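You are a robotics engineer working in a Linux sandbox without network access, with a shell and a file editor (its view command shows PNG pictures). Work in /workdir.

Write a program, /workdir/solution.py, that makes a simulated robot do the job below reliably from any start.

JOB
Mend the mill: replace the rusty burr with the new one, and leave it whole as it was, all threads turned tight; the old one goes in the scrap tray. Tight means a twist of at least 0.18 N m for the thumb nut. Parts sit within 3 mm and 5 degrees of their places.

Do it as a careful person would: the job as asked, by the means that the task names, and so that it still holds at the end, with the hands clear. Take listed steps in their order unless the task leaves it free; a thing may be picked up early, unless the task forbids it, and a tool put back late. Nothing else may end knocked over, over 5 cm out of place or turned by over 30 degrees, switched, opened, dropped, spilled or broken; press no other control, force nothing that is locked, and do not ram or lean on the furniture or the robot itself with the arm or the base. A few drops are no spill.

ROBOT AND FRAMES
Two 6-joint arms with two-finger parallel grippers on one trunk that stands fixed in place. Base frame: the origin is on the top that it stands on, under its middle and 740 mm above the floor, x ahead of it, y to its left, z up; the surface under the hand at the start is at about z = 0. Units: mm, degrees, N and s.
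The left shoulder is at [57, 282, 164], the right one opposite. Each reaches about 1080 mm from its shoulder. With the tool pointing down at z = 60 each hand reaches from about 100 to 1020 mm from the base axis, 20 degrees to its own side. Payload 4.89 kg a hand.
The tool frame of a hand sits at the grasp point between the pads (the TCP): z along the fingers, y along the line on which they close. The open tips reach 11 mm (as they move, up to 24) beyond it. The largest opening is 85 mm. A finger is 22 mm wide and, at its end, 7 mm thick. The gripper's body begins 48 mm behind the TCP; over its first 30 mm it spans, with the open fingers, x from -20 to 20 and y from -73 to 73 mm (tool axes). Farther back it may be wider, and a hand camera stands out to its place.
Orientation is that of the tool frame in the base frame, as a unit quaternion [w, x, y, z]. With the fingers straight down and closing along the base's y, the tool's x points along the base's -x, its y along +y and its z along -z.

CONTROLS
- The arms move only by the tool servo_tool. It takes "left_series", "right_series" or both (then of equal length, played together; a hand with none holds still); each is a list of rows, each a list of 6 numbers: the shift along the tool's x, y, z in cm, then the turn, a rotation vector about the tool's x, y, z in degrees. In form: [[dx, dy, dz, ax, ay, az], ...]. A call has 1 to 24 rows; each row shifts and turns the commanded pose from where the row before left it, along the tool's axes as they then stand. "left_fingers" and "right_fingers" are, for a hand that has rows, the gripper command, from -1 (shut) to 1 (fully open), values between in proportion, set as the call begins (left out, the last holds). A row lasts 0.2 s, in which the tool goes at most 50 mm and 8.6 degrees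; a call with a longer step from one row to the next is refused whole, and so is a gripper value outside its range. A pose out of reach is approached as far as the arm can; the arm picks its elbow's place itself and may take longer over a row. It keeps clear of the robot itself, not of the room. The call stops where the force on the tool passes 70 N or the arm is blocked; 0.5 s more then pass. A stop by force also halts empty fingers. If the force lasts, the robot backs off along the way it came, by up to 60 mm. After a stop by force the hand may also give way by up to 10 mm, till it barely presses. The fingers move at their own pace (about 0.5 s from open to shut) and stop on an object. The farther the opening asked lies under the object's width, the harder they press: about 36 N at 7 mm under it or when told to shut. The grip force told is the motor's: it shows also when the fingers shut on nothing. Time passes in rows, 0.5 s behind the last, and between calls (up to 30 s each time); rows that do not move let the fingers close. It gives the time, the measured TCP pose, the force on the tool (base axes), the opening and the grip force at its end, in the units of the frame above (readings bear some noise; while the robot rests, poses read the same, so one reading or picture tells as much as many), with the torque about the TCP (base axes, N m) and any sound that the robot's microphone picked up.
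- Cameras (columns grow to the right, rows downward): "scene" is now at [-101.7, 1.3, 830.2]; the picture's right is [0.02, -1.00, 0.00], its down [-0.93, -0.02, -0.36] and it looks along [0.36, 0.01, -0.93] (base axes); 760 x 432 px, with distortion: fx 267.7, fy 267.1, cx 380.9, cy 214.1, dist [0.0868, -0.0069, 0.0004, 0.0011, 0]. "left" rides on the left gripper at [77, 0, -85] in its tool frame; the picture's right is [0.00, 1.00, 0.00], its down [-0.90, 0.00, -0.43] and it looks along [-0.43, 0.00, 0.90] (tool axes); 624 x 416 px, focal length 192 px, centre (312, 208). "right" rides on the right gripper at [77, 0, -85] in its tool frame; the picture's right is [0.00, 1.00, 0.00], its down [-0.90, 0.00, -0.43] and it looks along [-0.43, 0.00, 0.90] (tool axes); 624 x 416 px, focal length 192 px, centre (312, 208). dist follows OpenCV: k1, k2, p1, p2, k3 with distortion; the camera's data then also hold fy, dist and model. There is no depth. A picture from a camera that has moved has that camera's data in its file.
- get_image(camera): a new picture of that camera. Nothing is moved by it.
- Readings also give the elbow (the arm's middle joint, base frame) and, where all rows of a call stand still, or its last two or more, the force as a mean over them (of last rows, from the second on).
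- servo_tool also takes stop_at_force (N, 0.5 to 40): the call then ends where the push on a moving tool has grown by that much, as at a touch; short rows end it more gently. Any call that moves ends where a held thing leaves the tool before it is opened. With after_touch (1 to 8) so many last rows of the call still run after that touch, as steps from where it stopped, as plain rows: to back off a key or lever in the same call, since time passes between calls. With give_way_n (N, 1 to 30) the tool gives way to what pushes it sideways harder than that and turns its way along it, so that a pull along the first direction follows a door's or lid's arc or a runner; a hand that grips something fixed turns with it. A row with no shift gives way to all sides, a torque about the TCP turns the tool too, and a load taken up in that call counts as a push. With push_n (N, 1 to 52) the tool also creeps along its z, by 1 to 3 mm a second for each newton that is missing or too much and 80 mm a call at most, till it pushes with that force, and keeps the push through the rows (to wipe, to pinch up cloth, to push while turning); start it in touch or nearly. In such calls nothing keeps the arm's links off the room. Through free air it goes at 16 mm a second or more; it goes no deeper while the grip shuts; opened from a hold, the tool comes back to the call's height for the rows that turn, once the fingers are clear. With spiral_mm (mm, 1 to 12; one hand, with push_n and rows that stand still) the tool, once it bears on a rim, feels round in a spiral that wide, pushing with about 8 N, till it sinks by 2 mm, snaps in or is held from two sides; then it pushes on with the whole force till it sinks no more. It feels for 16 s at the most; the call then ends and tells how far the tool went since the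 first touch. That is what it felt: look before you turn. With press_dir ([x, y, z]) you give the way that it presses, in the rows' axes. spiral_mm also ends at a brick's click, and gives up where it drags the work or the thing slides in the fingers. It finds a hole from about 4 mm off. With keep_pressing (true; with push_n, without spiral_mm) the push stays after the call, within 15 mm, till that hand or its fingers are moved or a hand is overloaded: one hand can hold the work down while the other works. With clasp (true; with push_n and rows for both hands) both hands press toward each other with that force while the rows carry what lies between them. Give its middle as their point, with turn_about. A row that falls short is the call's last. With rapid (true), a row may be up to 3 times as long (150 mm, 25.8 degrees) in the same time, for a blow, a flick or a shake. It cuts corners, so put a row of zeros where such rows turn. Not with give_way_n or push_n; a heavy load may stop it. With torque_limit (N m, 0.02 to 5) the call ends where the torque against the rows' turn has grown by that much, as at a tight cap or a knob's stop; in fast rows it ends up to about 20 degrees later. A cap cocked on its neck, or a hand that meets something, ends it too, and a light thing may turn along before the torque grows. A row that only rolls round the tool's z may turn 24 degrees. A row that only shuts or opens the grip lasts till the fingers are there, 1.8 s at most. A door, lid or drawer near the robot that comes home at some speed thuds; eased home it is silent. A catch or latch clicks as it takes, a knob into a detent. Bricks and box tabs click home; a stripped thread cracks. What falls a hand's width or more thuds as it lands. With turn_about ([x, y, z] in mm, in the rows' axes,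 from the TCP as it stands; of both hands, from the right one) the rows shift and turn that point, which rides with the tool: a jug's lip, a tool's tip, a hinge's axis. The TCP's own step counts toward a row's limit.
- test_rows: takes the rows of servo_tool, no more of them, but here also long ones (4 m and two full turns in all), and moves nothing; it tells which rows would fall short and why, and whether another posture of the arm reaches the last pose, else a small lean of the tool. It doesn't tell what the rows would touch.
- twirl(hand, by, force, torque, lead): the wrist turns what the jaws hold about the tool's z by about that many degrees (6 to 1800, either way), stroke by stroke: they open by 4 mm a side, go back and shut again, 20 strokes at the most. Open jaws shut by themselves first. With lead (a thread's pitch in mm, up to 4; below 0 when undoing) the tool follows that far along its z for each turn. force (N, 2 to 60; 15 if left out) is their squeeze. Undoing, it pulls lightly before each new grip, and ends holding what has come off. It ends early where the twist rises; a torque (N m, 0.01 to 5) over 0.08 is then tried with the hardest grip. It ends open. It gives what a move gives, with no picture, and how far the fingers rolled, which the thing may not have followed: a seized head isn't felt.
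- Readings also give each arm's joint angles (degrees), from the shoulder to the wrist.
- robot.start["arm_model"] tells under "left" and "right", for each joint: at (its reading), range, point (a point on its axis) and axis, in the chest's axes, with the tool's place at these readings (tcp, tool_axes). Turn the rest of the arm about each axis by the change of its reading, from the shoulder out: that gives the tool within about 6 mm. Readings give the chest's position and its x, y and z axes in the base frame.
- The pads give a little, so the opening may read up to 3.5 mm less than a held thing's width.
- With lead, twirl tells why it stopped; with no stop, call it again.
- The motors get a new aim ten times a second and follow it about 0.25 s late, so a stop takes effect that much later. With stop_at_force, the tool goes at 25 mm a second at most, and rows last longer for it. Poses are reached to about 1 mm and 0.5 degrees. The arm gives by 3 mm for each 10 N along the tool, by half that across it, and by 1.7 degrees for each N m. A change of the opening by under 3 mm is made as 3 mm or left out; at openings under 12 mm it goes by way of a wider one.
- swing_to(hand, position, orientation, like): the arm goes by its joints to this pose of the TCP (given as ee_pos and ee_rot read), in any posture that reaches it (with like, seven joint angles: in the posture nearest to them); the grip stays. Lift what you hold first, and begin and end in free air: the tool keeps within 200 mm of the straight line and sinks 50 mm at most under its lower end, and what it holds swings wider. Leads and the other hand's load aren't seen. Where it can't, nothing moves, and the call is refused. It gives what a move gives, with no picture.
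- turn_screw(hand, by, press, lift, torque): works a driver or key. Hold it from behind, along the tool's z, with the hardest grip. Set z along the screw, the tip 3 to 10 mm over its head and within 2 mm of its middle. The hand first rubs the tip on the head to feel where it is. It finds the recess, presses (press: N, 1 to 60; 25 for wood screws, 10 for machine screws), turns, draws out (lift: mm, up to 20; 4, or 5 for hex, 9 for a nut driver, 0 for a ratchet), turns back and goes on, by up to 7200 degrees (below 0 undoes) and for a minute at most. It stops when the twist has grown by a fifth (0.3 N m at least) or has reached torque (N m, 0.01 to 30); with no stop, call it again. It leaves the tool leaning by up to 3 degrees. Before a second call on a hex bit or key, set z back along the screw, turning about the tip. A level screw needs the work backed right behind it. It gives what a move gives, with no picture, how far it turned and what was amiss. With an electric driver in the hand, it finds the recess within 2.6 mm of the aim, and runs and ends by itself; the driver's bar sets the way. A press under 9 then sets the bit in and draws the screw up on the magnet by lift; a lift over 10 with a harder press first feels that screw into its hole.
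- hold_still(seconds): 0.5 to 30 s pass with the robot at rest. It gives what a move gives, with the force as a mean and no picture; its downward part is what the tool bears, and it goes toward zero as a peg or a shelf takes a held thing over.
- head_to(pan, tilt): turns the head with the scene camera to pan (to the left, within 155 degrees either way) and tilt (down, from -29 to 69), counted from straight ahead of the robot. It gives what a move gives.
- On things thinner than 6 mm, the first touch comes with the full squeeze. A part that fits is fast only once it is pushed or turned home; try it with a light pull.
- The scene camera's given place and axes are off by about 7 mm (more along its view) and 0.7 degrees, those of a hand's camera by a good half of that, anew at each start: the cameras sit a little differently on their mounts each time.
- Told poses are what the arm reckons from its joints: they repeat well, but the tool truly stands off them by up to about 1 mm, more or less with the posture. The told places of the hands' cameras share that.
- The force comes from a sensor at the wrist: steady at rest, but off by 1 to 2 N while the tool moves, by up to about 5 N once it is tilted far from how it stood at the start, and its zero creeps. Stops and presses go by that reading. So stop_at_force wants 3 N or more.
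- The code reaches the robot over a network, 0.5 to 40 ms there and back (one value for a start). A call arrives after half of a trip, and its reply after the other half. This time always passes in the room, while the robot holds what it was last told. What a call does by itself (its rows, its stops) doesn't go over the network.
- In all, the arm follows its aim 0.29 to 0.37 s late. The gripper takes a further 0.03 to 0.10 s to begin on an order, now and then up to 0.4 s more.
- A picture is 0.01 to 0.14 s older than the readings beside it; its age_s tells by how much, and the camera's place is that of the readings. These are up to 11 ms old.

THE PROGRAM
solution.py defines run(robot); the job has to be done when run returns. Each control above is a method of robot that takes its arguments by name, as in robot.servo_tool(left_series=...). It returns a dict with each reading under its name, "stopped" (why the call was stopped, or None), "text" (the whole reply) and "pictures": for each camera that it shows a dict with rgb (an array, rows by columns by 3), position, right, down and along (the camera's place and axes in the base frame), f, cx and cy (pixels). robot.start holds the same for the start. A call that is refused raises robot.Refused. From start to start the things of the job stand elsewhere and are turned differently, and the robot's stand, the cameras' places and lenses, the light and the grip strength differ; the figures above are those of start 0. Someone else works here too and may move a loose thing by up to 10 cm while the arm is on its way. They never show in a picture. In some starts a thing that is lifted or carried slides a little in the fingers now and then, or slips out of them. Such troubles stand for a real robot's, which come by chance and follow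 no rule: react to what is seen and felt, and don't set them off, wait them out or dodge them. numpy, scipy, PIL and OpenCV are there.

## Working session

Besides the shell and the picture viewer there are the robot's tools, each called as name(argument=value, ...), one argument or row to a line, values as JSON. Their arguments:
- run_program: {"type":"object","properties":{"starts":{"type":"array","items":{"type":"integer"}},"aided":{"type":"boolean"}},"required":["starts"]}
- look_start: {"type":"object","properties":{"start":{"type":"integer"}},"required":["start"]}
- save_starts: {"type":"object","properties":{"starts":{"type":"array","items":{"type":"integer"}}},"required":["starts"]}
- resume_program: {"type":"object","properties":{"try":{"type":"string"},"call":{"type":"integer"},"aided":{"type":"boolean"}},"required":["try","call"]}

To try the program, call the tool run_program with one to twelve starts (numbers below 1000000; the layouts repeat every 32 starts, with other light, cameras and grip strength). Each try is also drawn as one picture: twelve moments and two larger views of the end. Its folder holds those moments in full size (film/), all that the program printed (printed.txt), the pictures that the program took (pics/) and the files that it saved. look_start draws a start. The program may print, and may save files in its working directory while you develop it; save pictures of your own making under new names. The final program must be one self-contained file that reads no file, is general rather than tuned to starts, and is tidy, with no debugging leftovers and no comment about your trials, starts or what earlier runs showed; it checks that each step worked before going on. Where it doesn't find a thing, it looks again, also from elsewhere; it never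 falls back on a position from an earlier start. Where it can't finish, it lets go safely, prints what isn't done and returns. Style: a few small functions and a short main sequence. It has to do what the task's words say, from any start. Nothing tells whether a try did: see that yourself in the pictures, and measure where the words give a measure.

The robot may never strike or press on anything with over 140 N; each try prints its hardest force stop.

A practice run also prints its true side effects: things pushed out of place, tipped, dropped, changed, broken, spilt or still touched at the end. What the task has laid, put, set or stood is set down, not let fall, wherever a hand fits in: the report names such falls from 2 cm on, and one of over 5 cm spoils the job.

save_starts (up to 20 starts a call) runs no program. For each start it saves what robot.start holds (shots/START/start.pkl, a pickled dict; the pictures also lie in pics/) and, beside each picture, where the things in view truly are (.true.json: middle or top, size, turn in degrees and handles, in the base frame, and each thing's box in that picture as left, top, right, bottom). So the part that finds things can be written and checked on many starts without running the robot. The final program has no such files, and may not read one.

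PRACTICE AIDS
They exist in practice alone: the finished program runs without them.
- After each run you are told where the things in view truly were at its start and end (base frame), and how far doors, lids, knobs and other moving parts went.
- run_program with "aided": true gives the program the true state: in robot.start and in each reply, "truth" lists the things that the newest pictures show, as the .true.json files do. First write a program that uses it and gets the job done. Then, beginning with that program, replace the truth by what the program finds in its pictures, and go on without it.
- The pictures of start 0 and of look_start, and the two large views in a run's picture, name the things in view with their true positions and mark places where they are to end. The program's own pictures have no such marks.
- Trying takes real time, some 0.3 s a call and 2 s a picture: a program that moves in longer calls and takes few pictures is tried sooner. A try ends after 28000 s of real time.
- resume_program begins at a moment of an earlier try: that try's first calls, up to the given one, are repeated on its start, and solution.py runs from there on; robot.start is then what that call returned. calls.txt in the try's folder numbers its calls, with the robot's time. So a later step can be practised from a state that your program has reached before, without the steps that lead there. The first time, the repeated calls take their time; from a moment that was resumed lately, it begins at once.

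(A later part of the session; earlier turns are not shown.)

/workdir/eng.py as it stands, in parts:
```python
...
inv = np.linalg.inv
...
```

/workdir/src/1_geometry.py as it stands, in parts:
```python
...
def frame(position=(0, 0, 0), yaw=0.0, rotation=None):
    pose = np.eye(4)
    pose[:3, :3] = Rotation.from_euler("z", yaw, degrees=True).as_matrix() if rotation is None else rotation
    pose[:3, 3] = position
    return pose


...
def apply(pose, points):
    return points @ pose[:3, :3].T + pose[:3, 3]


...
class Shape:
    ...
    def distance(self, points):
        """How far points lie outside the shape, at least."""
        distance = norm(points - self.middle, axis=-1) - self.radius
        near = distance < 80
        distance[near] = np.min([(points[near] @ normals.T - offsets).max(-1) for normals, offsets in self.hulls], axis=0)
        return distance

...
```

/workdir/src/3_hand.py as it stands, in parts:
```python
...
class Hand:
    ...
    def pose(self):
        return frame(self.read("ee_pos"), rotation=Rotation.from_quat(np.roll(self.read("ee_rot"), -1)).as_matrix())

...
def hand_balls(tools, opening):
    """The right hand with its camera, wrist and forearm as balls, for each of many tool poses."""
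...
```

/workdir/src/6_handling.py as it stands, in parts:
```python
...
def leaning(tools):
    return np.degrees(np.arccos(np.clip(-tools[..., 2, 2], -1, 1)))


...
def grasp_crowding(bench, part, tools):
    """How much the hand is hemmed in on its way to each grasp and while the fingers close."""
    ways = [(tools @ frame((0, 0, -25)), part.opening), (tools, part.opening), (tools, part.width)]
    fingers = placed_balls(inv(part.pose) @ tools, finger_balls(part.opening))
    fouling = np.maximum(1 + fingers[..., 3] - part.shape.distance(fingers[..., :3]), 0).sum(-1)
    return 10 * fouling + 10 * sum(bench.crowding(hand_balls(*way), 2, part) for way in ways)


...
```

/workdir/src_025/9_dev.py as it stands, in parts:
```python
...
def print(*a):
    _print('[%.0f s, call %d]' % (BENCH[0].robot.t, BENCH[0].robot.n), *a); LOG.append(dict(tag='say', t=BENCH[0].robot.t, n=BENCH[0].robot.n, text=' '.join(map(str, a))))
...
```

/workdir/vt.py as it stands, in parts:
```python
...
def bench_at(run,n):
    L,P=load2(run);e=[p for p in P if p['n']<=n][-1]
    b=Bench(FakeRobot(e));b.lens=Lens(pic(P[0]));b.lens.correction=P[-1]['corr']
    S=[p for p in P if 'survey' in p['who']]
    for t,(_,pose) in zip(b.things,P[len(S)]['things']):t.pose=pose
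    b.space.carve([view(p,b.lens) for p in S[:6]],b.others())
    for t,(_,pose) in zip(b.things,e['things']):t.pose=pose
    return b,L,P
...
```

```bash
cd /workdir && cat src/6_handling.py src/7_job.py src/9_dev.py
```

```text
# ---------------------------------------------------------------- picking up and setting down

def leaning(tools):
    return np.degrees(np.arccos(np.clip(-tools[..., 2, 2], -1, 1)))


def wrist_can(tools):
    """Which tool poses lean little enough and keep the wrist's last joint off its ends."""
    outward = tools[:, :2, 3] - ARM_BASE
    plane = np.degrees(np.arctan2(outward[:, 1], outward[:, 0]) - np.arcsin(134 / np.maximum(norm(outward, axis=1), 135)))
    return (leaning(tools) < 58) & (np.abs(plane - [heading(tool) for tool in tools]) < 160)


def fitting_grasps(part):
    """Tool poses, in the part's frame, with which it can be fitted to the mill."""
    return np.array([downward((0, 0, part.grip_height), 180 + yaw) for yaw in part.yaws])


def righting_grasps(part):
    """Slanted grasps at a part's waist, each with its stopover: how the part is then set down, and the next grasp."""
    level = np.degrees(np.arctan2(part.pose[2, 1], part.pose[2, 0])) if part.period == 0 else 0
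    tip, found = finger_reach(part.width), []
    for yaw in level + np.array(part.flips):
        waist = frame(part.waist, yaw)
        for slant in np.outer((10, 20, 35, 45, 55, 70, 90, 110, 125, 135, 145), (1, -1)).ravel():
            rest, then = turn(z=-yaw), downward((0, 0, part.grip_height), yaw if part.period < 180 else 180)
            if abs(slant) > 60:
                rest, then = turn(y=-90 * np.sign(slant)) @ rest, waist @ turn(y=190 + 45 * np.sign(slant)) @ frame((0, 0, 5 - tip))
            for bite in (12, 8, 5, 2.5):
                for shift in (0, 4, -4):
                    grasp = waist @ turn(y=180 + slant) @ frame((shift, 0, bite - tip))
                    found.append((grasp, (on_table(part, rest), then), 0.2 * abs(slant) - 2 * bite + abs(shift)))
    return [np.array(column) for column in zip(*found)]


def grasp_crowding(bench, part, tools):
    """How much the hand is hemmed in on its way to each grasp and while the fingers close."""
    ways = [(tools @ frame((0, 0, -25)), part.opening), (tools, part.opening), (tools, part.width)]
    fingers = placed_balls(inv(part.pose) @ tools, finger_balls(part.opening))
    fouling = np.maximum(1 + fingers[..., 3] - part.shape.distance(fingers[..., :3]), 0).sum(-1)
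    return 10 * fouling + 10 * sum(bench.crowding(hand_balls(*way), 2, part) for way in ways)


def plan_grasp(bench, part):
    """The best grasp in the part's frame, and its stopover if it can't be fitted with that."""
    grasps = fitting_grasps(part)
    if part.mounted:
        return min(grasps, key=lambda grasp: abs(heading(part.pose @ grasp) - heading(bench.mill.pose) - 180)), None
    tools = part.pose @ grasps
    costs = grasp_crowding(bench, part, tools) + [0.03 * abs(heading(tool) - 70) for tool in tools]
    if part.period > 90:
        costs += [0.3 * abs((yaw + 90) % 180 - 90) for yaw in part.yaws]
    choices = [(cost, grasp, None) for cost, grasp, can in zip(costs, grasps, wrist_can(tools)) if can]
    if min([cost for cost, _, _ in choices], default=np.inf) > 40 or not bench.hand.reaches(tools[costs.argmin()]):
        grasps, stopovers, costs = righting_grasps(part)
        can = wrist_can(part.pose @ grasps)
        grasps, stopovers, tools = grasps[can], stopovers[can], part.pose @ grasps[can]
        down = hand_balls(stopovers[:, 0] @ grasps, part.width)
        costs = costs[can] + grasp_crowding(bench, part, tools) + 200 * np.maximum(0.5 + down[..., 3] - down[..., 2], 0).sum(-1)
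        choices += zip(costs + 0.3 * np.maximum(leaning(tools) - 45, 0), grasps, stopovers)
    detour, refused = 800 if part.parked else 150, []
    choices.sort(key=lambda choice: choice[0] + (0 if choice[2] is None else detour * (1 + tilt(choice[2][0]) / 90)))
    for cost, grasp, stopover in choices:
        if cost < 800 and not any(np.allclose(grasp[:3, :3], other) for other in refused):
            if bench.hand.reaches(part.pose @ grasp):
                return grasp, stopover
            refused.append(grasp[:3, :3])
    raise Failure(f"the {part.name} lies where the hand cannot grip it")


def approach(bench, part):
    """Brings the open hand over the part, until a look from there shows it where it was expected."""
    for _ in range(6):
        grasp, stopover = plan_grasp(bench, part)
        expected = part.pose
        if not bench.travel(expected @ grasp @ frame((0, 0, -60 if part.mounted else -45)), part.opening):
            raise Mishap(f"the hand did not get to the {part.name}")
        if bench.hand.read("width") < part.opening - 3:
            bench.hand.grip(part.opening)
        view = bench.look()
        if part.mounted and not bench.track(bench.mill, [view]):
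            bench.find_moved(bench.mill)
        elif not bench.track(part, [view]):
            bench.find_loose(part)
        elif np.abs(offset(expected, part.pose)).max() < 3:
            return grasp, stopover
    raise Mishap(f"the {part.name} did not stay in place")


def take(bench, part, grasp):
    hand, goal = bench.hand, part.pose @ grasp
    hand.move(goal @ frame((0, 0, -38)))
    hand.move(goal, step=5, stop_at_force=8)
    if norm(offset(hand.pose(), goal)[:3]) > 4:
        raise Mishap(f"the fingers met something on their way to the {part.name}")
    if abs(hand.grip(0) - part.width) > 3.5:
        raise Mishap(f"the fingers missed the {part.name}")
    closing = hand.pose()[:3, 1]
    part.pose = frame(closing * (closing @ (hand.pose() - goal)[:3, 3])) @ part.pose
    if tilt(part.pose) < 5:
        bench.track(part, [bench.look()], 2)
    part.held = inv(hand.pose()) @ part.pose


def lift_off(bench, part):
    """Lifts the gripped part straight up, clear of what it sat on."""
    hand, threaded = bench.hand, norm(part.pose[:2, 3] - bench.mill.pose[:2, 3]) < 20
    hand.load, part.mounted = part, False
    if hand.move(lifted(hand.aim, max(170 - part.pose[2, 3], 15) if threaded else 15), step=5, stop_at_force=20):
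        raise Mishap(f"the {part.name} is caught")


def release(bench, part):
    hand = bench.hand
    part.pose, hand.load = hand.pose() @ part.held, None
    hand.grip(part.opening)
    hand.move(hand.aim @ frame((0, 0, -45)), step=15)


def back_off(bench):
    """Puts down what is held, lets go, and draws the hand away."""
    hand, part = bench.hand, bench.hand.load
    if part:
        hand.load = None
        hand.move(lifted(hand.aim, -(hand.pose() @ part.held)[2, 3]), step=5, stop_at_force=5)
        release(bench, part)
    elif hand.aim[2, 3] < 200:
        if hand.read("width") > 5:
            hand.grip(min(hand.read("width") + 8, 85))
        hand.move(hand.aim @ frame((0, 0, -45)), step=15)


def plan_spot(bench, part, rest, then):
    """A pose on the table, near by and with room round it, in which to set the held part down and grasp it again."""
    hand, grasp = bench.hand, inv(part.held)
    places = np.mgrid[105:410:15, -270:440:15, 10:11].reshape(3, -1).T
    places = places[np.abs(norm(places[:, :2] - ARM_BASE, axis=1) - 557) < 293]
    places = places[bench.crowding(np.c_[places, np.full(len(places), 6)][:, None], 20, part) == 0]
    rest = frame((*-apply(rest, part.shape.middle)[:2], 0)) @ rest
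    spots = np.array([frame((x, y, 0), yaw - heading(rest @ grasp)) @ rest for x, y, _ in places for yaw in range(-60, 181, 30)])
    costs = np.array([0.2 * norm(offset(hand.aim, tool)[:2]) + 0.05 * abs(heading(tool) - heading(hand.aim)) for tool in spots @ grasp])
    costs[~wrist_can(spots @ then)] = np.inf
    for some in np.array_split(np.arange(len(spots)), 8):
        costs[some] += bench.crowding(bench.moving_balls(spots[some] @ grasp, part.opening), 28, part)
        costs[some] += 10 * bench.crowding(hand_balls(spots[some] @ then, part.opening), 6, part)
    for _ in range(40):
        spot = spots[costs.argmin()]
        if hand.reaches(spot @ grasp) and hand.reaches(spot @ then):
            return spot
        costs += 100 * (norm(spots[:, :2] - spot[:2], axis=(1, 2)) < 25)
    raise Failure(f"there is no room for the {part.name}")


def set_down(bench, part, target):
    """Sets the held part down gently at a pose, and checks that it stays there."""
    hand, goal = bench.hand, target @ inv(part.held)
    if not bench.travel(lifted(goal, 18)):
        raise Mishap(f"the hand did not get to the place for the {part.name}")
    if not hand.move(lifted(goal, -5), step=4, stop_at_force=5):
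        raise Mishap(f"the {part.name} did not touch down")
    release(bench, part)
    part.pose, part.parked = at_height(part.pose, target[2, 3]), True
    if not bench.track(part, [bench.look()]):
        raise Mishap(f"the {part.name} did not stay where it was put")


def park(bench, part):
    set_down(bench, part, plan_spot(bench, part, np.eye(4), inv(part.held)))


def fetch(bench, part):
    """Picks the part up so that it can be fitted, setting it upright first if it has to."""
    for _ in range(5):
        grasp, stopover = approach(bench, part)
        take(bench, part, grasp)
        if part in bench.nuts and min(norm((bench.mill.pose @ nut.seat - part.pose)[:3, 3]) for nut in bench.nuts) < 12:
            unscrew(bench, part)
        lift_off(bench, part)
        if stopover is None:
            return
        set_down(bench, part, plan_spot(bench, part, *stopover))
    raise Mishap(f"the {part.name} is not upright")


def bring(bench, part, finish):
    """Fetches a part and finishes with it, and begins again after a mishap."""
    for _ in range(6):
        try:
            fetch(bench, part)
            return finish(bench, part)
        except Mishap as mishap:
            print(f"Trying again: {mishap}.")
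            back_off(bench)
            if not part.mounted:
                bench.find_loose(part)
    raise Failure(f"the {part.name} could not be handled")


# ---------------------------------------------------------------- the job

STROKE = -80, 205
TIGHT = 0.27


def make_room(robot, hand):
    """Takes both hands away from the far side of the table, and raises the idle one."""
    idle = Hand(robot, "left")
    x, y, z = hand.aim[:3, 3]
    hand.move(downward((min(x, 290), y, max(z, 300)), 0))
    hand.move(STATIONS[1])
    x, y, z = idle.aim[:3, 3]
    idle.move(downward((min(x, 300), y, max(z, 400)), 0))
    idle.move(downward((230, 235, 620), 0))


def survey(bench):
    """Finds all things, and the error of the camera's mount."""
    hand, mill, views = bench.hand, bench.mill, []
    make_room(bench.robot, hand)
    for station in STATIONS[:2]:
        hand.move(station)
        views.append(bench.look())
    bench.find_stack([(bench.hopper, 100), (mill, 0)], views)
    rough = nearest_alike(bench.hopper.pose, frame(yaw=-90), 180)
    close, apparent = [], []
    for yaw, height in ((20, 240), (120, 215), (200, 240), (heading(rough) + 180, 215)):
        hand.move(downward((*rough[:2, 3], height), yaw))
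        close.append(bench.look())
        starts = sweep(HOPPER, [spun(rough, angle) for angle in range(-12, 13, 3)], close[-1:], [], 20, 1.5)
        apparent.append(at_height(best_fit(HOPPER, starts[:2], close[-1:])[1], 0))
    mill.pose = calibrate(bench.lens, [(BODY, np.eye(4)), (HOPPER, bench.hopper.seat), (CRANK, frame((0, 0, 147.4)) @ turn(y=3))]
                          + [(NUT, nut.seat) for nut in bench.nuts], close, apparent)
    mill.pose = nearest_alike(mill.pose, frame(yaw=-90), 180)
    for part in (bench.hopper, bench.rusty, *bench.nuts):
        part.pose, part.mounted = mill.pose @ part.seat, True
    turned = [mill.pose @ bench.crank.seat @ turn(z=angle) @ turn(y=3) for angle in range(0, 360, 3)]
    score, pose = best_fit(CRANK, sweep(CRANK, turned, close, bench.others(), 2, 1)[:2], close, bench.others())
    if score < SURE or not bench.track(bench.hopper, close):
        raise Failure("the mill does not look as expected")
    bench.crank.seat = bench.crank.seat @ turn(z=heading(pose) - heading(mill.pose))
    bench.crank.pose, bench.shaft.pose = pose, at_height(mill.pose @ bench.crank.seat, 0)
    bench.crank.mounted = bench.shaft.mounted = True
    bench.find_stack([(bench.block, 0), (bench.new, 20)], views + close)
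    bench.find_stack([(bench.tray, 0)], views + close)
    bench.space.carve(views + close, bench.others())


def regrip(hand, nut, yaw, height):
    """Takes a new grip on a nut that is on its stud, and gives the twist that the empty hand reads."""
    hand.grip(36)
    hand.play(roll(yaw - heading(hand.aim)) + rise(np.clip(height, 104, 110) + nut.grip_height - hand.aim[2, 3]) + STILL)
    slack = hand.read("moment")[2]
    if abs(hand.grip(0) - nut.width) > 3.5:
        raise Mishap("the thumb nut is not on its stud")
    return slack


def unscrew(bench, nut):
    """Turns the gripped nut off its stud, until a light pull lifts it."""
    hand, (low, high), height = bench.hand, STROKE, nut.pose[2, 3]
    for _ in range(14):
        regrip(hand, nut, low, height)
        before, height = hand.read("mean force")[2], height + (high - low) / 360
        hand.play(roll(high - low))
        if height > 110.1:
            hand.play(rise(4) + STILL * 3)
            if hand.read("mean force")[2] - before > -4:
                nut.pose = frame((*hand.pose()[:2, 3], 110 + 4), heading(hand.aim) + 180)
                nut.held = inv(hand.pose()) @ nut.pose
                return
    raise Failure("a thumb nut does not come off")


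def tighten(hand, nut):
    """Turns the nut on in small steps, and tells whether it got tight."""
    slack = regrip(hand, nut, 150, 104)
    for _ in range(30):
        hand.play(roll(-4) + STILL)
        if hand.read("moment")[2] - slack > TIGHT:
            return True
    return False


def screw_on(bench, nut):
    """Turns the nut down its stud until the twist rises at the end of the thread, and then tight."""
    hand, (low, high), height = bench.hand, STROKE, 110
    hand.load = None
    for _ in range(16):
        regrip(hand, nut, high, height)
        stopped = hand.play(roll(low - high), torque_limit=0.1)
        height -= (high - heading(hand.aim)) / 360
        if stopped and height < 104.6 and tighten(hand, nut):
            return
    raise Mishap("the thumb nut does not get tight")


def measure_hold(bench, part, view):
    """The pose of the part in the hand, where it may have slid down or turned since it was gripped."""
    expected, others = view.tool @ part.held, bench.others(part)
    turns = (0, -4, 4, -8, 8) if part.period > 90 else (0,)
    starts = [lifted(spun(expected, angle), -slide) for slide in (0, 2, 4, 7, 10) for angle in turns]
    starts.sort(key=lambda start: -match(part.shape, start, [view], others))
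    score, pose = best_fit(part.shape, starts[:4], [view], others, HELD)
    return inv(view.tool) @ pose if score > 0.25 else part.held


def seat_pose(bench, part):
    """Where the part has to go, turned the way that suits the hand best."""
    seat = bench.mill.pose @ part.seat
    if part is bench.crank:
        seat[:2, 3] = bench.shaft.pose[:2, 3]
    return nearest_alike(seat, downward((0, 0, 0), heading(bench.mill.pose) + 180) @ part.held, part.period)


def hover(bench, part, height):
    """Holds the part over its seat, and gives the tool pose that seats it, going by a new picture."""
    hand = bench.hand
    for _ in range(4):
        expected = seat_pose(bench, part) @ inv(part.held)
        if norm(offset(hand.aim, expected)[:2]) > 8:
            bench.travel(lifted(expected, height))
        elif hand.move(lifted(expected, height), step=5, stop_at_force=part.force):
            return expected
        view = bench.look()
        if not bench.track(bench.mill, [view]):
            bench.find_moved(bench.mill)
            continue
        part.held = measure_hold(bench, part, view)
        goal = seat_pose(bench, part) @ inv(part.held)
        if np.abs(offset(hand.pose(), goal)[[0, 1, 5]]).max() < 2.5:
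            return goal
        hand.move(at_height(goal, hand.aim[2, 3]))
    raise Mishap(f"the {part.name} cannot be lined up")


def insert(bench, part):
    """Lowers the held part onto its seat, feeling for it where it catches."""
    hand, extra = bench.hand, 6 if part in bench.nuts else 0
    if norm(part.seat[:2, 3]) < 20 and part.seat[2, 3] + part.entry < 166:
        hand.move(at_height(hover(bench, part, 172 - part.seat[2, 3]), hand.aim[2, 3]))
    for _ in range(3):
        goal = lifted(hover(bench, part, part.entry + extra + 4), extra)
        hand.move(at_height(goal, hand.aim[2, 3]))
        hand.move(at_height(hand.aim, goal[2, 3] - 6), step=4, stop_at_force=part.force)
        for feeling in ({}, {"spiral_mm": 3}):
            if hand.pose()[2, 3] - goal[2, 3] > 2:
                hand.play(STILL * 2, push_n=part.force + 2, **feeling)
        if hand.pose()[2, 3] - goal[2, 3] < 2:
            return
        hand.move(at_height(hand.aim, goal[2, 3] + part.entry + 4), step=10)
    park(bench, part)
    raise Mishap(f"the {part.name} did not go home")


def check_seated(bench, part):
    """Checks by sight that the part sits at its place on the mill."""
    part.pose, part.mounted = nearest_alike(bench.mill.pose @ part.seat, part.pose, part.period), True
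    views = [bench.look()]
    if not bench.track(bench.mill, views):
        views = look_from_both_sides(bench, 210)
    seat = part.pose
    if not bench.track(part, views, 4) or norm(offset(seat, part.pose)[:2]) > 3 or abs(offset(seat, part.pose)[5]) > 7:
        part.mounted = False
        raise Mishap(f"the {part.name} does not sit right")


def fit_part(bench, part):
    insert(bench, part)
    if part in bench.nuts:
        screw_on(bench, part)
    release(bench, part)
    check_seated(bench, part)


def look_from_both_sides(bench, height):
    for _ in range(3):
        views = []
        for side in (-70, 70):
            yaw = np.clip(heading(bench.mill.pose) + 180 + side, -60, 190)
            bench.travel(downward((*bench.mill.pose[:2, 3], height), yaw), 64)
            views.append(bench.look())
        if bench.track(bench.mill, views):
            return views
        bench.find_moved(bench.mill)
    raise Failure("the mill does not stay in place")


def align_shaft(bench):
    """Turns the shaft by its flats so that the crank will point the way it did."""
    hand, shaft = bench.hand, bench.shaft
    for _ in range(4):
        views, others = look_from_both_sides(bench, 195), bench.others(shaft)
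        wanted = at_height(bench.mill.pose @ bench.crank.seat, 0)
        starts = sweep(SHAFT, [spun(wanted, angle) for angle in range(-30, 30, 6)], views, others, 3, 0.5)
        shaft.pose = nearest_alike(best_fit(SHAFT, starts[:4], views, others)[1], wanted, 60)
        error = offset(shaft.pose, wanted)[5]
        if abs(error) < 2:
            return
        flats = nearest_alike(shaft.pose, frame(yaw=-100), 60) @ downward((0, 0, 177), 180)
        bench.travel(lifted(flats, 18), 24)
        if not hand.move(flats, step=5, stop_at_force=8):
            hand.grip(0)
            hand.move(spun(flats, error))
            hand.grip(24)
        hand.move(lifted(hand.aim, 18))


def level_crank(bench):
    """The crank has play on the shaft and droops when let go. Pressed down at its hub, it comes up again."""
    hand = bench.hand
    hub = frame((*bench.shaft.pose[:2, 3], 164.2), heading(bench.mill.pose @ bench.crank.seat))
    touch = hub @ turn(y=2) @ downward((0, 0, finger_reach(0)), 180)
    if bench.travel(lifted(touch, 14)) and hand.grip(0) < 2:
        hand.move(lifted(touch, -4), step=2, stop_at_force=3)
        hand.bear(np.array([0, 0, 6]))
        hand.play([[0.06, 0, 0, 0, 0, 0]] * 3 + STILL * 3)
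        hand.play(rise(0.17) * 20)
        hand.move(lifted(touch, 20), step=10)


def fit_crank(bench, crank):
    hand = bench.hand
    insert(bench, crank)
    hand.move(spun(hand.aim, offset(hand.pose() @ crank.held, bench.mill.pose @ crank.seat)[5]))
    release(bench, crank)
    for limit in (3.8, 3.8, 4, 4.3, 4.6):
        level_crank(bench)
        views, seat = look_from_both_sides(bench, 210), bench.mill.pose @ crank.seat
        starts = [lifted(seat, z) @ turn(z=yaw) @ turn(y=droop) for z in (0, 1.5) for yaw in (-3, 0, 3) for droop in (2, 4.5)]
        score, crank.pose = best_fit(CRANK, starts, views, bench.others(crank), (2, 2, 2, 5, 5, 5))
        error = offset(seat, crank.pose)
        crank.mounted = score > SURE and norm(error[:3]) < 4 and tilt(crank.pose) < 7
        if not crank.mounted:
            raise Mishap("the crank does not sit right")
        if norm(error[3:]) < limit:
            return
    raise Mishap("the crank hangs askew")


def discard(bench, burr):
    """Sets the burr down in the middle of the scrap tray."""
    tray = bench.tray
    for _ in range(3):
        target = nearest_alike(lifted(tray.pose, 4), downward((0, 0, 0), 150) @ burr.held, 90)
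        bench.travel(lifted(target @ inv(burr.held), 80))
        expected = tray.pose
        if not bench.track(tray, [bench.look()]):
            bench.find_moved(tray)
        elif norm(offset(expected, tray.pose)[:2]) < 6:
            return set_down(bench, burr, target)
    raise Mishap("the scrap tray did not stay in place")


def run(robot):
    bench = Bench(robot)
    steps = [("finding the things", survey),
             ("taking off the crank", bring, bench.crank, park),
             *[("taking off a thumb nut", bring, nut, park) for nut in bench.nuts],
             ("taking off the hopper", bring, bench.hopper, park),
             ("putting the rusty burr in the scrap tray", bring, bench.rusty, discard),
             ("fitting the new burr", bring, bench.new, fit_part),
             ("fitting the hopper", bring, bench.hopper, fit_part),
             *[("tightening a thumb nut", bring, nut, fit_part) for nut in bench.nuts],
             ("turning the shaft back", align_shaft),
             ("fitting the crank", bring, bench.crank, fit_crank)]
    try:
        while steps:
            _, action, *arguments = steps[0]
            action(bench, *arguments)
            steps.pop(0)
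        print("The mill is mended.")
    except (Failure, Mishap, robot.Refused) as trouble:
        print(f"Stopped: {trouble}. Not done: {', '.join(step[0] for step in steps)}.")
        back_off(bench)
    bench.hand.move(at_height(bench.hand.aim, 300))


# ---- development logging
import pickle, time, traceback, sys
LOG = []
def _caller():
    f = sys._getframe(2); names = []
    while f and len(names) < 3:
        if not f.f_code.co_name.startswith(('_', '<')): names.append(f.f_code.co_name)
        f = f.f_back
    return '<'.join(names)
class Spy:
    def __init__(s, robot): s.r = robot; s.start = robot.start; s.Refused = robot.Refused; s.t = 0; s.n = 0
    def get_image(s, **k):
        r = s.r.get_image(**k); s.n += 1
        LOG.append(dict(tag='pic', n=s.n, who=_caller(), t=s.t, pic={a: b for a, b in r['pictures']['right'].items() if a != 'rgb'}, truth=r.get('truth'),
                        p=BENCH[0].hand.pose()[:3, 3], R=BENCH[0].hand.pose()[:3, :3], w=float(BENCH[0].hand.read('width')),
                        things=[(t.name, None if t.pose is None else t.pose.copy()) for t in BENCH[0].things], corr=BENCH[0].lens and BENCH[0].lens.correction))
        return r
    def test_rows(s, **k):
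        r = s.r.test_rows(**k); s.n += 1
        if 'every row' not in r['text']: LOG.append(dict(tag='test', n=s.n, t=s.t, text=r['text']))
        return r
    def servo_tool(s, **k):
        r = s.r.servo_tool(**k); s.n += 1; s.t = r['t']
        ex = [l for l in r['text'].split('\n') if not l.startswith(('t:', 'left_', 'right_', 'chest', 'head pan', 'right joints', 'left joints'))]
        P = frame(r['right_ee_pos'], rotation=Rotation.from_quat(np.roll(r['right_ee_rot'], -1)).as_matrix())
        LOG.append(dict(tag='move', n=s.n, who=_caller(), t=r['t'], p=P[:3, 3], yaw=heading(P), lean=float(leaning(P)), F=r['right_force'], M=r['right_moment'], w=r['right_width'], ex=ex,
                        opt={a: b for a, b in k.items() if 'series' not in a}))
        return r
BENCH = []
_init, _best_fit, _run, _print = Bench.__init__, best_fit, run, print
def _bench_init(s, robot): _init(s, robot); BENCH[:] = [s]
Bench.__init__ = _bench_init
def best_fit(shape, poses, views, others=(), errors=FLAT):
    out = _best_fit(shape, poses, views, others, errors)
    name = [t.name for t in BENCH[0].things if t.shape is shape][0]
    LOG.append(dict(tag='fit', who=_caller(), name=name, score=out[0], pose=out[1], start=poses[0], t=BENCH[0].robot.t, n=BENCH[0].robot.n))
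    return out
def print(*a):
    _print('[%.0f s, call %d]' % (BENCH[0].robot.t, BENCH[0].robot.n), *a); LOG.append(dict(tag='say', t=BENCH[0].robot.t, n=BENCH[0].robot.n, text=' '.join(map(str, a))))
def run(robot):
    try: _run(Spy(robot))
    except Exception: _print(traceback.format_exc()[-900:])
    finally: pickle.dump(LOG, open('log.pkl', 'wb'))
```

```bash
cd /workdir && ls && cat vt.py dg.py fl.py x2.py show.py build.sh; ls tries 2>/dev/null | tail -30
```

```text
a1.py
build.sh
bundle.pkl
bundle.py
cal.pkl
ck.py
data.py
dg.py
dims.py
dump.py
e1.py
e2.py
eng.py
fl.py
inhand.py
lib0.py
mont.py
o1.txt
o2.txt
pics
pk.py
runs
shots
show.py
solution.py
src
src_023
src_025
st.py
start0
sub.py
t1.py
t2.py
t3.py
t4.py
t5.py
t6.py
t7.py
t8.py
t9.py
tail.py
tr.py
vt.py
x1.py
x2.py
import pickle,glob,time,sys
exec(''.join(open(f).read() for f in sorted(glob.glob('/workdir/src/[1-8]_*.py'))))
from data import load,load2,pic,rgb,true,sheet
SH={'mill body':BODY,'red hopper':HOPPER,'thumb nut':NUT,'new burr':burr_shape('steel'),'rusty burr':burr_shape('rust'),'mill crank':CRANK,'maple block':BLOCK,'scrap tray':TRAY,'cone shaft':SHAFT}
CEN={'cone shaft':(0,0,112.5),'mill body':(0,0,57.5),'red hopper':(0,0,21),'thumb nut':(0,0,10),'new burr':(0,0,11),'rusty burr':(0,0,11),'mill crank':(37.5,0,18),'maple block':(0,0,10),'scrap tray':(0,0,14)}
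def tpose(t):
    R=frame(yaw=t['yaw'])@turn(y=t['tilt'] if t['name']=='mill crank' and t['tilt']<6 else 0)
    P=frame(t['centre'])@R@frame(-np.array(CEN[t['name']],float))
    if t['tilt']==0:P[2,3]=t['foot_top_z'][0]
    if t['name']=='cone shaft':P[2,3]=0
    return P
def view(e,lens): return View(pic(e),lens,frame(e['p'],rotation=e['R']),e['w'])
def draw(v,items,crop=(162,40,462,340),s=3,gain=1.5):
    l,t,r,b=crop
    im=cv2.resize((255*(v.rgb[t:b,l:r]/255)**(1/gain)).astype(np.uint8),None,fx=s,fy=s,interpolation=cv2.INTER_CUBIC)
    for i,(sh,P) in enumerate(items):
        for p in v.outline(sh,P,items[:i]+items[i+1:])[2]:
            q=(p-[l,t]+.5)*s-.5
            if 0<=q[0]<im.shape[1]-1 and 0<=q[1]<im.shape[0]-1: cv2.circle(im,(int(q[0]*16),int(q[1]*16)),12,(0,255,0),-1,cv2.LINE_AA,4)
    return im
np.set_printoptions(suppress=True,linewidth=200)
class FakeRobot:
    def __init__(s,e): s.start={'right_ee_pos':e['p'],'right_ee_rot':np.roll(Rotation.from_matrix(e['R']).as_quat(),1),'right_width':e['w'],'right_force':[0,0,0]}
    def test_rows(s,**k): return {'text':'every row'}
def bench_at(run,n):
    L,P=load2(run);e=[p for p in P if p['n']<=n][-1]
    b=Bench(FakeRobot(e));b.lens=Lens(pic(P[0]));b.lens.correction=P[-1]['corr']
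    S=[p for p in P if 'survey' in p['who']]
    for t,(_,pose) in zip(b.things,P[len(S)]['things']):t.pose=pose
    b.space.carve([view(p,b.lens) for p in S[:6]],b.others())
    for t,(_,pose) in zip(b.things,e['things']):t.pose=pose
    return b,L,P
def space_pic(b,s=6):
    h=(b.space.field<0).sum(2)*CELL
    im=cv2.applyColorMap(np.clip(h*255/290,0,255).astype(np.uint8)[::-1,::-1],cv2.COLORMAP_JET)[...,::-1]
    im=cv2.resize(im,None,fx=s,fy=s,interpolation=cv2.INTER_NEAREST)
    for sh,p in b.others():
        for q in apply(p,sh.sparse): cv2.circle(im,(int((516-q[1])/CELL*s),int((556-q[0])/CELL*s)),1,(255,255,255),-1)
    return im
# picture at the approach before each failed take, with the believed poses drawn in
from vt import *
ims=[]
for a in sys.argv[1:]:
    r,n=a.split(':');r='runs/'+r;n=int(n)
    b,L,P=bench_at(r,n);e=[p for p in P if p['n']<=n][-1];v=view(e,b.lens)
    ims.append(draw(v,[(t.shape,t.pose) for t in b.things if t.pose is not None],(162,60,462,330),2,1.2))
    print(a,'tool',e['p'].round(),e['R'][:,2].round(2))
    for t in b.things:
        nm={'crank':'mill crank','hopper':'red hopper','mill':'mill body','block':'maple block'}.get(t.name,t.name)
        T=true(e,nm) if nm in CEN and t.pose is not None else []
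        if T:
            c=apply(t.pose,np.array(CEN[nm],float));x=min(T,key=lambda x:norm(x['centre']-c))
            if norm(c[:2]-e['p'][:2])<130:print('   ',t.name,c.round(),round(tilt(t.pose)),round(heading(t.pose)),'true',x['centre'],x['tilt'],x['yaw'])
    for x in L:
        if x['tag']=='move' and e['n']<x['n']<=e['n']+3:print('      ',x['who'][:20],x['p'],x['F'],x['w'],*[y[:60] for y in x['ex']])
sheet(ims,3,'pics/n1.png')
# replays every find_loose of the given runs on the logged pictures
from vt import *
class Out(Exception):pass
for r in sys.argv[1:]:
    L,P=load2(r)
    for i,e in enumerate(L):
        if e['tag']=='move' and 'grip<find_loose' in e['who']:
            pics=[]
            for x in L[i:]:
                if x['tag']=='pic':
                    if 'look_around<' not in x['who']:break
                    pics.append(x)
            b,_,_=bench_at(r,pics[0]['n'])
            part=[t for t in b.things if t.pose is None][0]
            f=[x for x in L[i:] if x['tag']=='fit' and x['who'].startswith(('find_loose','sightings'))][0];part.pose=f['start']
            it=iter(range(0,len(pics)-2,3));used=[]
            def la(place,h):
                k=next(it,None)
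                if k is None:raise Out()
                used.append(k);return [view(p,b.lens) for p in pics[k:k+3]]
            b.look_around=la;b.travel=lambda *a:0;b.hand.grip=lambda *a:0
            sc=[];_f=fit_lying
            def fit_lying(*a):
                o=_f(*a);sc.append('%.2f'%o[0]);return o
            t0=time.time();nm={'crank':'mill crank','hopper':'red hopper'}.get(part.name,part.name)
            try:b.find_loose(part);c=apply(part.pose,np.array(CEN[nm],float))
            except (Out,Failure):c=None
            fit_lying=_f
            T=[t for p in pics if p['truth'] for t in true(p,nm)]
            t=min(T,key=lambda t:norm(t['centre']-c)) if T and c is not None else (T[0] if T else None)
            print(r[5:],pics[0]['n'],part.name,len(pics),sc,'NOT FOUND' if c is None else '%s t%.0f'%(c.round(),tilt(part.pose)),'true',t and (t['centre'],t['tilt']),'%.0fs'%(time.time()-t0),flush=True)
_play=Hand.play;_seen={};_rng=[]
def play(self,rows,opening=None,**options):
    if not _rng:_rng.append(np.random.default_rng(int(abs(self.robot.start['right_ee_pos'][1])*10)+SEED))
    r=_rng[0];part=self.load
    if part and not options and len(rows)>=4 and np.abs(np.array(rows)[:,:2]).sum()>3:
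        f=sys._getframe();fin=None
        while f:
            if f.f_code.co_name=='bring':fin=f.f_locals['finish'].__name__
            f=f.f_back
        key=(id(part),fin)
        if key not in _seen:
            _seen[key]=1
            if r.random()<CHANCE:
                k=r.integers(1,len(rows)-1);self.load=None
                _play(self,rows[:k],opening);_play(self,rows[k:k+1],85);print('DROP',part.name,self.aim[:3,3].round());self.load=part
                return _play(self,STILL*2,0)
    return _play(self,rows,opening,**options)
Hand.play=play;SEED=1;CHANCE=0.55
import pickle,sys,numpy as np
exec(open('/workdir/src/1_geometry.py').read())
np.set_printoptions(suppress=True,precision=1,linewidth=200)
L=pickle.load(open(sys.argv[1]+'/log.pkl','rb'));a,b=float(sys.argv[2]),float(sys.argv[3]);kinds=sys.argv[4] if len(sys.argv)>4 else 'move fit say test pic'
k=0
for e in L:
    k+=e['tag']=='pic'
    if not a<=e['t']<=b or e['tag'] not in kinds:continue
    if e['tag']=='move':print(e['n'],'%.1f'%e['t'],e['who'].replace('move<','').replace('play<','')[:26],e['p'],'y%.0f l%.0f'%(e['yaw'],e['lean']),'F',np.array(e['F']),'M%.2f w%.1f'%(e['M'][2],e['w']),*[x.replace('(right hand)','')[:110].split('; the commanded')[0] for x in e['ex']])
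    elif e['tag']=='fit':print(e['n'],'   fit',e['who'].replace('best_fit<','')[:24],e['name'],'%.2f'%e['score'],e['pose'][:3,3],'y%.1f t%.0f'%(heading(e['pose']),tilt(e['pose'])),'d',offset(e['start'],e['pose'])[[0,1,2,5]])
    elif e['tag']=='pic':print(e['n'],'  pic',k)
    else:print(e['n'],e['tag'],e['text'][:170])
#!/bin/bash
cd /workdir
if [ "$1" = final ]; then cat src/[1-8]_*.py > solution.py; else cat src/[1-8]_*.py src/9_dev.py $1 > solution.py; fi
python3 -c "import ast;ast.parse(open('solution.py').read())" && wc -l solution.py
```

```bash
cd /workdir && for s in 13 24 3 21 28 10; do echo "== $s"; cat runs/028_start$s/printed.txt | cut -c1-150; done; cat data.py
```

```text
== 13
[168 s, call 78] DROP thumb nut [264. -85. 158.]
[169 s, call 79] Trying again: the thumb nut slipped out of the fingers.
[231 s, call 106] Trying again: the fingers met something on their way to the thumb nut.
[295 s, call 137] Trying again: the fingers met something on their way to the thumb nut.
[358 s, call 166] Trying again: the fingers met something on their way to the thumb nut.
[431 s, call 195] Trying again: the fingers met something on their way to the thumb nut.
[501 s, call 224] Trying again: the fingers met something on their way to the thumb nut.
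[538 s, call 247] Stopped: the thumb nut could not be handled. Not done: taking off a thumb nut, taking off a thumb nut, taking off the hopper, puttin
== 24
[68 s, call 29] DROP crank [301.  22. 206.]
[69 s, call 30] Trying again: the crank slipped out of the fingers.
[310 s, call 148] DROP thumb nut [199. -34. 158.]
[312 s, call 149] Trying again: the thumb nut slipped out of the fingers.
[483 s, call 233] DROP thumb nut [165. 195. 158.]
[485 s, call 234] Trying again: the thumb nut slipped out of the fingers.
[587 s, call 286] Trying again: the fingers met something on their way to the thumb nut.
[659 s, call 316] Trying again: the fingers met something on their way to the thumb nut.
[728 s, call 346] Trying again: the fingers met something on their way to the thumb nut.
[796 s, call 376] Trying again: the fingers met something on their way to the thumb nut.
[866 s, call 405] Trying again: the fingers met something on their way to the thumb nut.
[907 s, call 427] Stopped: the thumb nut could not be handled. Not done: taking off a thumb nut, taking off the hopper, putting the rusty burr in the 
== 3
[72 s, call 29] DROP crank [276.   2. 208.]
[74 s, call 30] Trying again: the crank slipped out of the fingers.
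[142 s, call 52] Trying again: the fingers met something on their way to the crank.
[353 s, call 154] DROP thumb nut [172. 146. 188.]
[354 s, call 155] Trying again: the thumb nut slipped out of the fingers.
[408 s, call 181] Trying again: the hand did not get to the thumb nut.
[459 s, call 209] Trying again: the hand did not get to the thumb nut.
[513 s, call 237] Trying again: the hand did not get to the thumb nut.
[570 s, call 267] Trying again: the hand did not get to the thumb nut.
[631 s, call 299] Trying again: the hand did not get to the thumb nut.
[667 s, call 320] Stopped: the thumb nut could not be handled. Not done: taking off a thumb nut, taking off a thumb nut, taking off the hopper, puttin
== 21
[68 s, call 29] DROP crank [123.   8. 205.]
[69 s, call 30] Trying again: the crank slipped out of the fingers.
[430 s, call 174] DROP thumb nut [203. 130. 188.]
[432 s, call 175] Trying again: the thumb nut slipped out of the fingers.
[1177 s, call 488] DROP thumb nut [240. 210. 158.]
[1178 s, call 489] Trying again: the thumb nut slipped out of the fingers.
[1238 s, call 518] Trying again: the fingers met something on their way to the thumb nut.
[1302 s, call 552] Trying again: the fingers met something on their way to the thumb nut.
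[1371 s, call 585] Trying again: the fingers met something on their way to the thumb nut.
[1441 s, call 618] Trying again: the fingers met something on their way to the thumb nut.
[1506 s, call 651] Trying again: the fingers met something on their way to the thumb nut.
[1544 s, call 676] Stopped: the thumb nut could not be handled. Not done: taking off a thumb nut, taking off the hopper, putting the rusty burr in the
== 28
[257 s, call 128] DROP thumb nut [239. 118. 158.]
[259 s, call 129] Trying again: the thumb nut slipped out of the fingers.
[435 s, call 232] DROP rusty burr [259. 261. 217.]
[436 s, call 233] Trying again: the rusty burr slipped out of the fingers.
[534 s, call 282] DROP new burr [153. -34. 219.]
[536 s, call 283] Trying again: the new burr slipped out of the fingers.
[833 s, call 453] DROP thumb nut [140. 104. 162.]
[835 s, call 454] Trying again: the thumb nut slipped out of the fingers.
[905 s, call 482] Trying again: the fingers met something on their way to the thumb nut.
[965 s, call 511] Trying again: the fingers met something on their way to the thumb nut.
[1229 s, call 663] DROP crank [132.  38. 206.]
[1230 s, call 664] Trying again: the crank slipped out of the fingers.
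[1402 s, call 755] The mill is mended.
== 10
[277 s, call 128] DROP thumb nut [294. 329. 158.]
[278 s, call 129] Trying again: the thumb nut slipped out of the fingers.
[361 s, call 224] Trying again: the thumb nut did not stay where it was put.
[502 s, call 298] DROP hopper [273. 244. 219.]
[504 s, call 299] Trying again: the hopper slipped out of the fingers.
[794 s, call 427] DROP rusty burr [229. 285. 217.]
[796 s, call 428] Trying again: the rusty burr slipped out of the fingers.
[867 s, call 452] Trying again: the fingers met something on their way to the rusty burr.
[983 s, call 485] Trying again: the fingers met something on their way to the rusty burr.
[1054 s, call 511] Trying again: the fingers met something on their way to the rusty burr.
[1125 s, call 537] Trying again: the fingers met something on their way to the rusty burr.
[1241 s, call 570] Trying again: the fingers met something on their way to the rusty burr.
[1276 s, call 591] Stopped: the rusty burr could not be handled. Not done: putting the rusty burr in the scrap tray, fitting the new burr, fitting the
import pickle,glob,numpy as np,cv2
def load(d):
    L=[e for e in pickle.load(open(d+'/log.pkl','rb')) if 'pic' in e]
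    fs=sorted(f for f in glob.glob(d+'/pics/*_right.png') if not f.endswith('/000_right.png'))
    if 'rgb' not in L[0]['pic']:
        assert len(fs)==len(L),(d,len(fs),len(L))
        for e,f in zip(L,fs): e['file']=f
    return L
def rgb(e):
    return e['pic']['rgb'] if 'rgb' in e['pic'] else cv2.imread(e['file'])[...,::-1].copy()
def pic(e): return dict(e['pic'],rgb=rgb(e))
def true(e,name): return [t for t in e['truth'] if t['name']==name and 'centre' in t]
def sheet(ims,cols,out,scale=1):
    ims=[cv2.resize(i,None,fx=scale,fy=scale,interpolation=cv2.INTER_CUBIC) if scale!=1 else i for i in ims]
    h=max(i.shape[0] for i in ims);w=max(i.shape[1] for i in ims)
    M=np.zeros((h*((len(ims)+cols-1)//cols),w*cols,3),np.uint8)
    for k,i in enumerate(ims):M[k//cols*h:k//cols*h+i.shape[0],k%cols*w:k%cols*w+i.shape[1]]=i
    cv2.imwrite(out,M[...,::-1])
def load2(d):
    L=pickle.load(open(d+'/log.pkl','rb'));P=[e for e in L if e['tag']=='pic']
    fs=sorted(f for f in glob.glob(d+'/pics/*_right.png') if not f.endswith('/000_right.png'))
    assert len(fs)==len(P),(len(fs),len(P))
    for e,f in zip(P,fs): e['file']=f
    return L,P
```

```bash
cd /workdir && cat > gc.py <<'E'
# cost breakdown of the grasp that was tried
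from vt import *
for a in sys.argv[1:]:
    r,n=a.split(':');r='runs/'+r;n=int(n)
    b,L,P=bench_at(r,n);e=[p for p in P if p['n']<=n][-1]
    f=[x for x in L if x['tag']=='fit' and x['n']==e['n']][-1]
    part=min([t for t in b.things if t.name==f['name']],key=lambda t:norm(t.pose[:3,3]-f['pose'][:3,3]));part.pose=f['pose']
    tool=frame(e['p'],rotation=e['R'])@frame((0,0,45))
    print(a,part.name,'tool',tool[:3,3].round(),'lean %.0f'%leaning(tool),'cost %.0f'%grasp_crowding(b,part,tool[None])[0])
    st=[x for x in L if x['tag']=='move' and e['n']<x['n']<=e['n']+2][-1]
    stop=frame(st['p'],rotation=e['R']);print('  stop short',(inv(tool)@stop)[:3,3].round(1),'F tool',(np.array(st['F'])@e['R']).round(1),'M tool',(np.array(st['M'])@e['R']).round(2))
    for nm,T in(('goal',tool),('stop',stop)):
        B=hand_balls(T[None],part.opening)[0]
        out=[]
        for t in b.things:
            if t.pose is None:continue
            g=t.shape.distance(apply(inv(t.pose),B[:,:3]))-B[:,3]
            if g.min()<6:out.append('%s %.1f ball%s'%(t.name,g.min(),apply(inv(T),B[g.argmin(),:3]).round()))
        g=b.space.distance(B[:,:3])-B[:,3]
        print('  ',nm,'; '.join(out),'space %.0f'%g.min())
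E
mv gc.py gb.py; python3 gb.py 028_start13:106 028_start21:518 028_start24:286 028_start28:482 028_start3:52 028_start10:452
```

```text
028_start13:106 thumb nut tool [243. -84.  31.] lean 30 cost 59
  stop short [ -0.6   0.5 -10.8] F tool [ 1.7  0.3 -0.1] M tool [-0.3   0.06  0.13]
   goal mill 5.8 ball[  0. -38. -28.] space 15
   stop  space 0
028_start21:518 thumb nut tool [159. 237.  35.] lean 5 cost 263
  stop short [ -0.    1.  -15.3] F tool [-0.8 -0.3 -0.4] M tool [-0.02  0.03 -0.05]
   goal scrap tray -4.6 ball[  0. -25.  19.] space 62
   stop scrap tray -0.5 ball[ -0. -24.  19.] space 67
028_start24:286 thumb nut tool [ 120. -121.   26.] lean 45 cost 0
  stop short [ -1.    0.  -25.8] F tool [ 1.8 -1.6  0.7] M tool [-0.19 -0.27  0.04]
   goal  space 41
   stop  space 42
028_start28:482 thumb nut tool [341.  27.  33.] lean 24 cost 253
  stop short [ -1.3  -0.5 -15.7] F tool [ 0.9  1.4 -0.6] M tool [ 0.19 -0.1   0.02]
   goal crank -6.4 ball[  9. -24.  19.] space -2
   stop crank -0.8 ball[  9. -24.  19.] space 1
028_start3:52 crank tool [243. -64.  32.] lean 34 cost 16
  stop short [ 0.8 -1.3 -5.4] F tool [-1.   1.7  0.3] M tool [ 0.15  0.15 -0.09]
   goal mill 3.8 ball[   0.    0. -115.]; thumb nut 2.1 ball[   0.    0. -160.] space 56
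   stop mill 4.8 ball[  0. -32. -62.]; thumb nut 4.2 ball[   0.   -0. -160.] space 54
028_start10:452 rusty burr tool [225. 273.  37.] lean 0 cost 0
  stop short [-1.2  0.5 -8.6] F tool [ 0.9 -1.8 -0.6] M tool [-0.07 -0.1   0.  ]
   goal scrap tray 5.7 ball[ -9. -36.  14.] space 38
   stop  space 40
```

```bash
cd /workdir && python3 show.py runs/028_start24 578 590 "move say test"; echo; python3 show.py runs/028_start13 222 233 "move say test"; echo;  python3 show.py runs/028_start3 130 146 "move say test"; python3 show.py runs/028_start3 395 412 "move say test"; python3 dg.py 028_start24:286 028_start13:106 028_start3:52 | cut -c1-170
```

```text
281 581.1 move [ 154.4 -118.2   98. ] y3 l45 F [-2.1 -1.4  0.3] M-0.14 w42.4
282 582.3 move [ 152.4 -121.4   97.6] y-0 l45 F [-1.5 -1.3  1.2] M-0.15 w42.4
283 583.6 move [ 152.2 -121.3   58.3] y-0 l45 F [-2.2 -1.8  1.4] M-0.17 w42.4
285 585.3 move [ 147.2 -121.1   52.1] y-0 l45 F [-1.1 -1.7  1.4] M-0.17 w42.4
286 586.8 move [ 139.3 -121.2   44. ] y-0 l45 F [-1.8 -1.6  0.8] M-0.16 w42.4 stopped in row 5 : the force on the tool changed by as much as was asked
286 say Trying again: the fingers met something on their way to the thumb nut.
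287 588.1 grip [ 139.2 -121.3   44. ] y-0 l45 F [-2.1 -2.5  1.6] M-0.19 w50.5
288 589.6 move [ 171.1 -121.9   76.2] y-0 l45 F [-2.3 -0.8  0.6] M-0.10 w50.5

101 223.6 move [256.3 -80.4 151.6] y180 l0 F [ 0.   0.2 -0.4] M0.00 w85.1
102 225.5 move [221.3 -92.3 151.3] y176 l30 F [-0.7  2.3  1.5] M-0.18 w42.2
103 227.1 move [221.7 -92.1  69.4] y176 l30 F [-1.4  2.   1.6] M-0.17 w42.2
105 229.0 move [224.8 -90.9  63.4] y177 l30 F [-1.3  2.2  1.6] M-0.19 w42.2
106 231.2 move [237.4 -86.5  39.5] y177 l30 F [ 1.4 -0.6  0.8] M-0.26 w41.4 stopped in row 8 : the force on the tool changed by as much as was asked
106 say Trying again: the fingers met something on their way to the thumb nut.
107 232.4 grip [237.5 -87.7  39.2] y177 l30 F [ 1.5 -7.6 -0.5] M-0.09 w48.5

48 136.6 move [220.9 -52.7  92.2] y158 l34 F [-0.5  0.2  0.2] M0.02 w42.5
49 137.7 move [220.2 -54.2  69.5] y158 l34 F [-0.9  0.4  0.2] M0.05 w42.5
51 139.5 move [224.8 -54.3  63.2] y157 l33 F [-1.2  0.1  0.4] M0.07 w42.5
52 141.8 move [241.5 -61.7  36.9] y158 l33 F [-1.2 -1.3 -0.8] M0.16 w42.5 stops so far: 1, the hardest at 70 N stopped in row 9 : the force on the tool passed its limit at 70 N (the readings are from after the stop); the 
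52 say Trying again: the fingers met something on their way to the crank.
53 143.1 grip [241.  -60.9  38.4] y158 l33 F [-0.7  0.1  0. ] M0.03 w50.4 stops so far: 1, the hardest at 70 N
54 144.5 move [218.1 -52.   76.1] y157 l33 F [-0.4  0.  -0.1] M0.03 w50.4 stops so far: 1, the hardest at 70 N
178 401.6 move [124.9 239.8 262.5] y180 l0 F [-0.3 -0.1 -0.3] M0.02 w84.8 stops so far: 1, the hardest at 70 N
179 405.2 move [ 62.3 192.3 262.2] y115 l45 F [ 0.2 -0.4 -0.3] M-0.02 w41.9 stops so far: 1, the hardest at 70 N
180 406.7 move [ 62.7 192.7 187.5] y115 l45 F [-0.4 -0.6  0.3] M-0.06 w41.9 right hand out of reach, approached as far as the arm can: row 4 (row 4: the arm would meet the other arm; sho stops so far: 1, the hardest at 70 N
181 407.6 move [ 62.7 192.7 187.8] y115 l45 F [-0.4 -0.7  0.5] M-0.06 w41.9 right hand out of reach, approached as far as the arm can: row 1 (row 1: the arm would meet the other arm; sho stops so far: 1, the hardest at 70 N
181 say Trying again: the hand did not get to the thumb nut.
182 408.6 grip [ 62.7 192.7 187.8] y115 l45 F [-0.4 -0.7  0.2] M-0.06 w50.0 stops so far: 1, the hardest at 70 N
183 410.1 move [ 75.3 163.2 219.6] y115 l45 F [-0.4 -0.3 -0.6] M-0.07 w50.0 stops so far: 1, the hardest at 70 N
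184 411.3 grip [ 75.3 163.2 219.5] y115 l45 F [-0.4 -0.3 -0.5] M-0.07 w85.1 stops so far: 1, the hardest at 70 N
028_start24:286 tool [ 152. -121.   58.] [-0.71  0.   -0.71]
    block [ 265. -174.   10.] 0 125 true [266.0, -175.0, 10.0] 0 -56.0
    thumb nut [ 104. -121.   12.] 90 0 true [105.0, -121.0, 13.0] 90 -91.0
    new burr [ 265. -175.   31.] 0 124 true [266.0, -175.0, 31.0] 0 -56.0
       play<play<move [ 147.2 -121.1   52.1] [-1.1, -1.7, 1.4] 42.4
       play<play<move [ 139.3 -121.2   44. ] [-1.8, -1.6, 0.8] 42.4 stopped in row 5 (right hand): the force on the tool changed
       play<play<grip [ 139.2 -121.3   44. ] [-2.1, -2.5, 1.6] 50.5
028_start13:106 tool [222. -92.  69.] [ 0.47  0.18 -0.86]
    block [ 206. -197.   10.] 0 106 true [208.0, -198.0, 10.0] 0 -74.0
    thumb nut [255. -81.  12.] 63 -79 true [255.0, -80.0, 12.0] 61 -72.0
    new burr [ 206. -198.   31.] 0 104 true [208.0, -198.0, 31.0] 0 -74.0
       play<play<move [224.8 -90.9  63.4] [-1.3, 2.2, 1.6] 42.2
       play<play<move [237.4 -86.5  39.5] [1.4, -0.6, 0.8] 41.4 stopped in row 8 (right hand): the force on the tool changed
       play<play<grip [237.5 -87.7  39.2] [1.5, -7.6, -0.5] 48.5
028_start3:52 tool [220. -54.  70.] [ 0.51 -0.21 -0.83]
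    mill [209.  69.  57.] 0 220 true [210.0, 70.0, 58.0] 0 -139.0
    block [ 254. -172.   10.] 0 113 true [255.0, -170.0, 10.0] 0 -67.0
    crank [274. -35.  13.] 88 -97 true [274.0, -35.0, 12.0] 90 -113.0
    hopper [209.  69. 121.] 0 220 true [210.0, 70.0, 121.0] 0 -139.0
    thumb nut [159.  27. 114.] 0 220 true [160.0, 27.0, 114.0] 0 -139.0
    rusty burr [209.  69.  89.] 0 220 true [210.0, 70.0, 89.0] 0 -139.0
    new burr [ 254. -171.   31.] 0 112 true [255.0, -170.0, 31.0] 0 -67.0
       play<play<move [224.8 -54.3  63.2] [-1.2, 0.1, 0.4] 42.5
       play<play<move [241.5 -61.7  36.9] [-1.2, -1.3, -0.8] 42.5 stops so far: 1, the hardest at 70 N stopped in row 9 (right hand): the force on the tool passed 
       play<play<grip [241.  -60.9  38.4] [-0.7, 0.1, 0.0] 50.4 stops so far: 1, the hardest at 70 N
```

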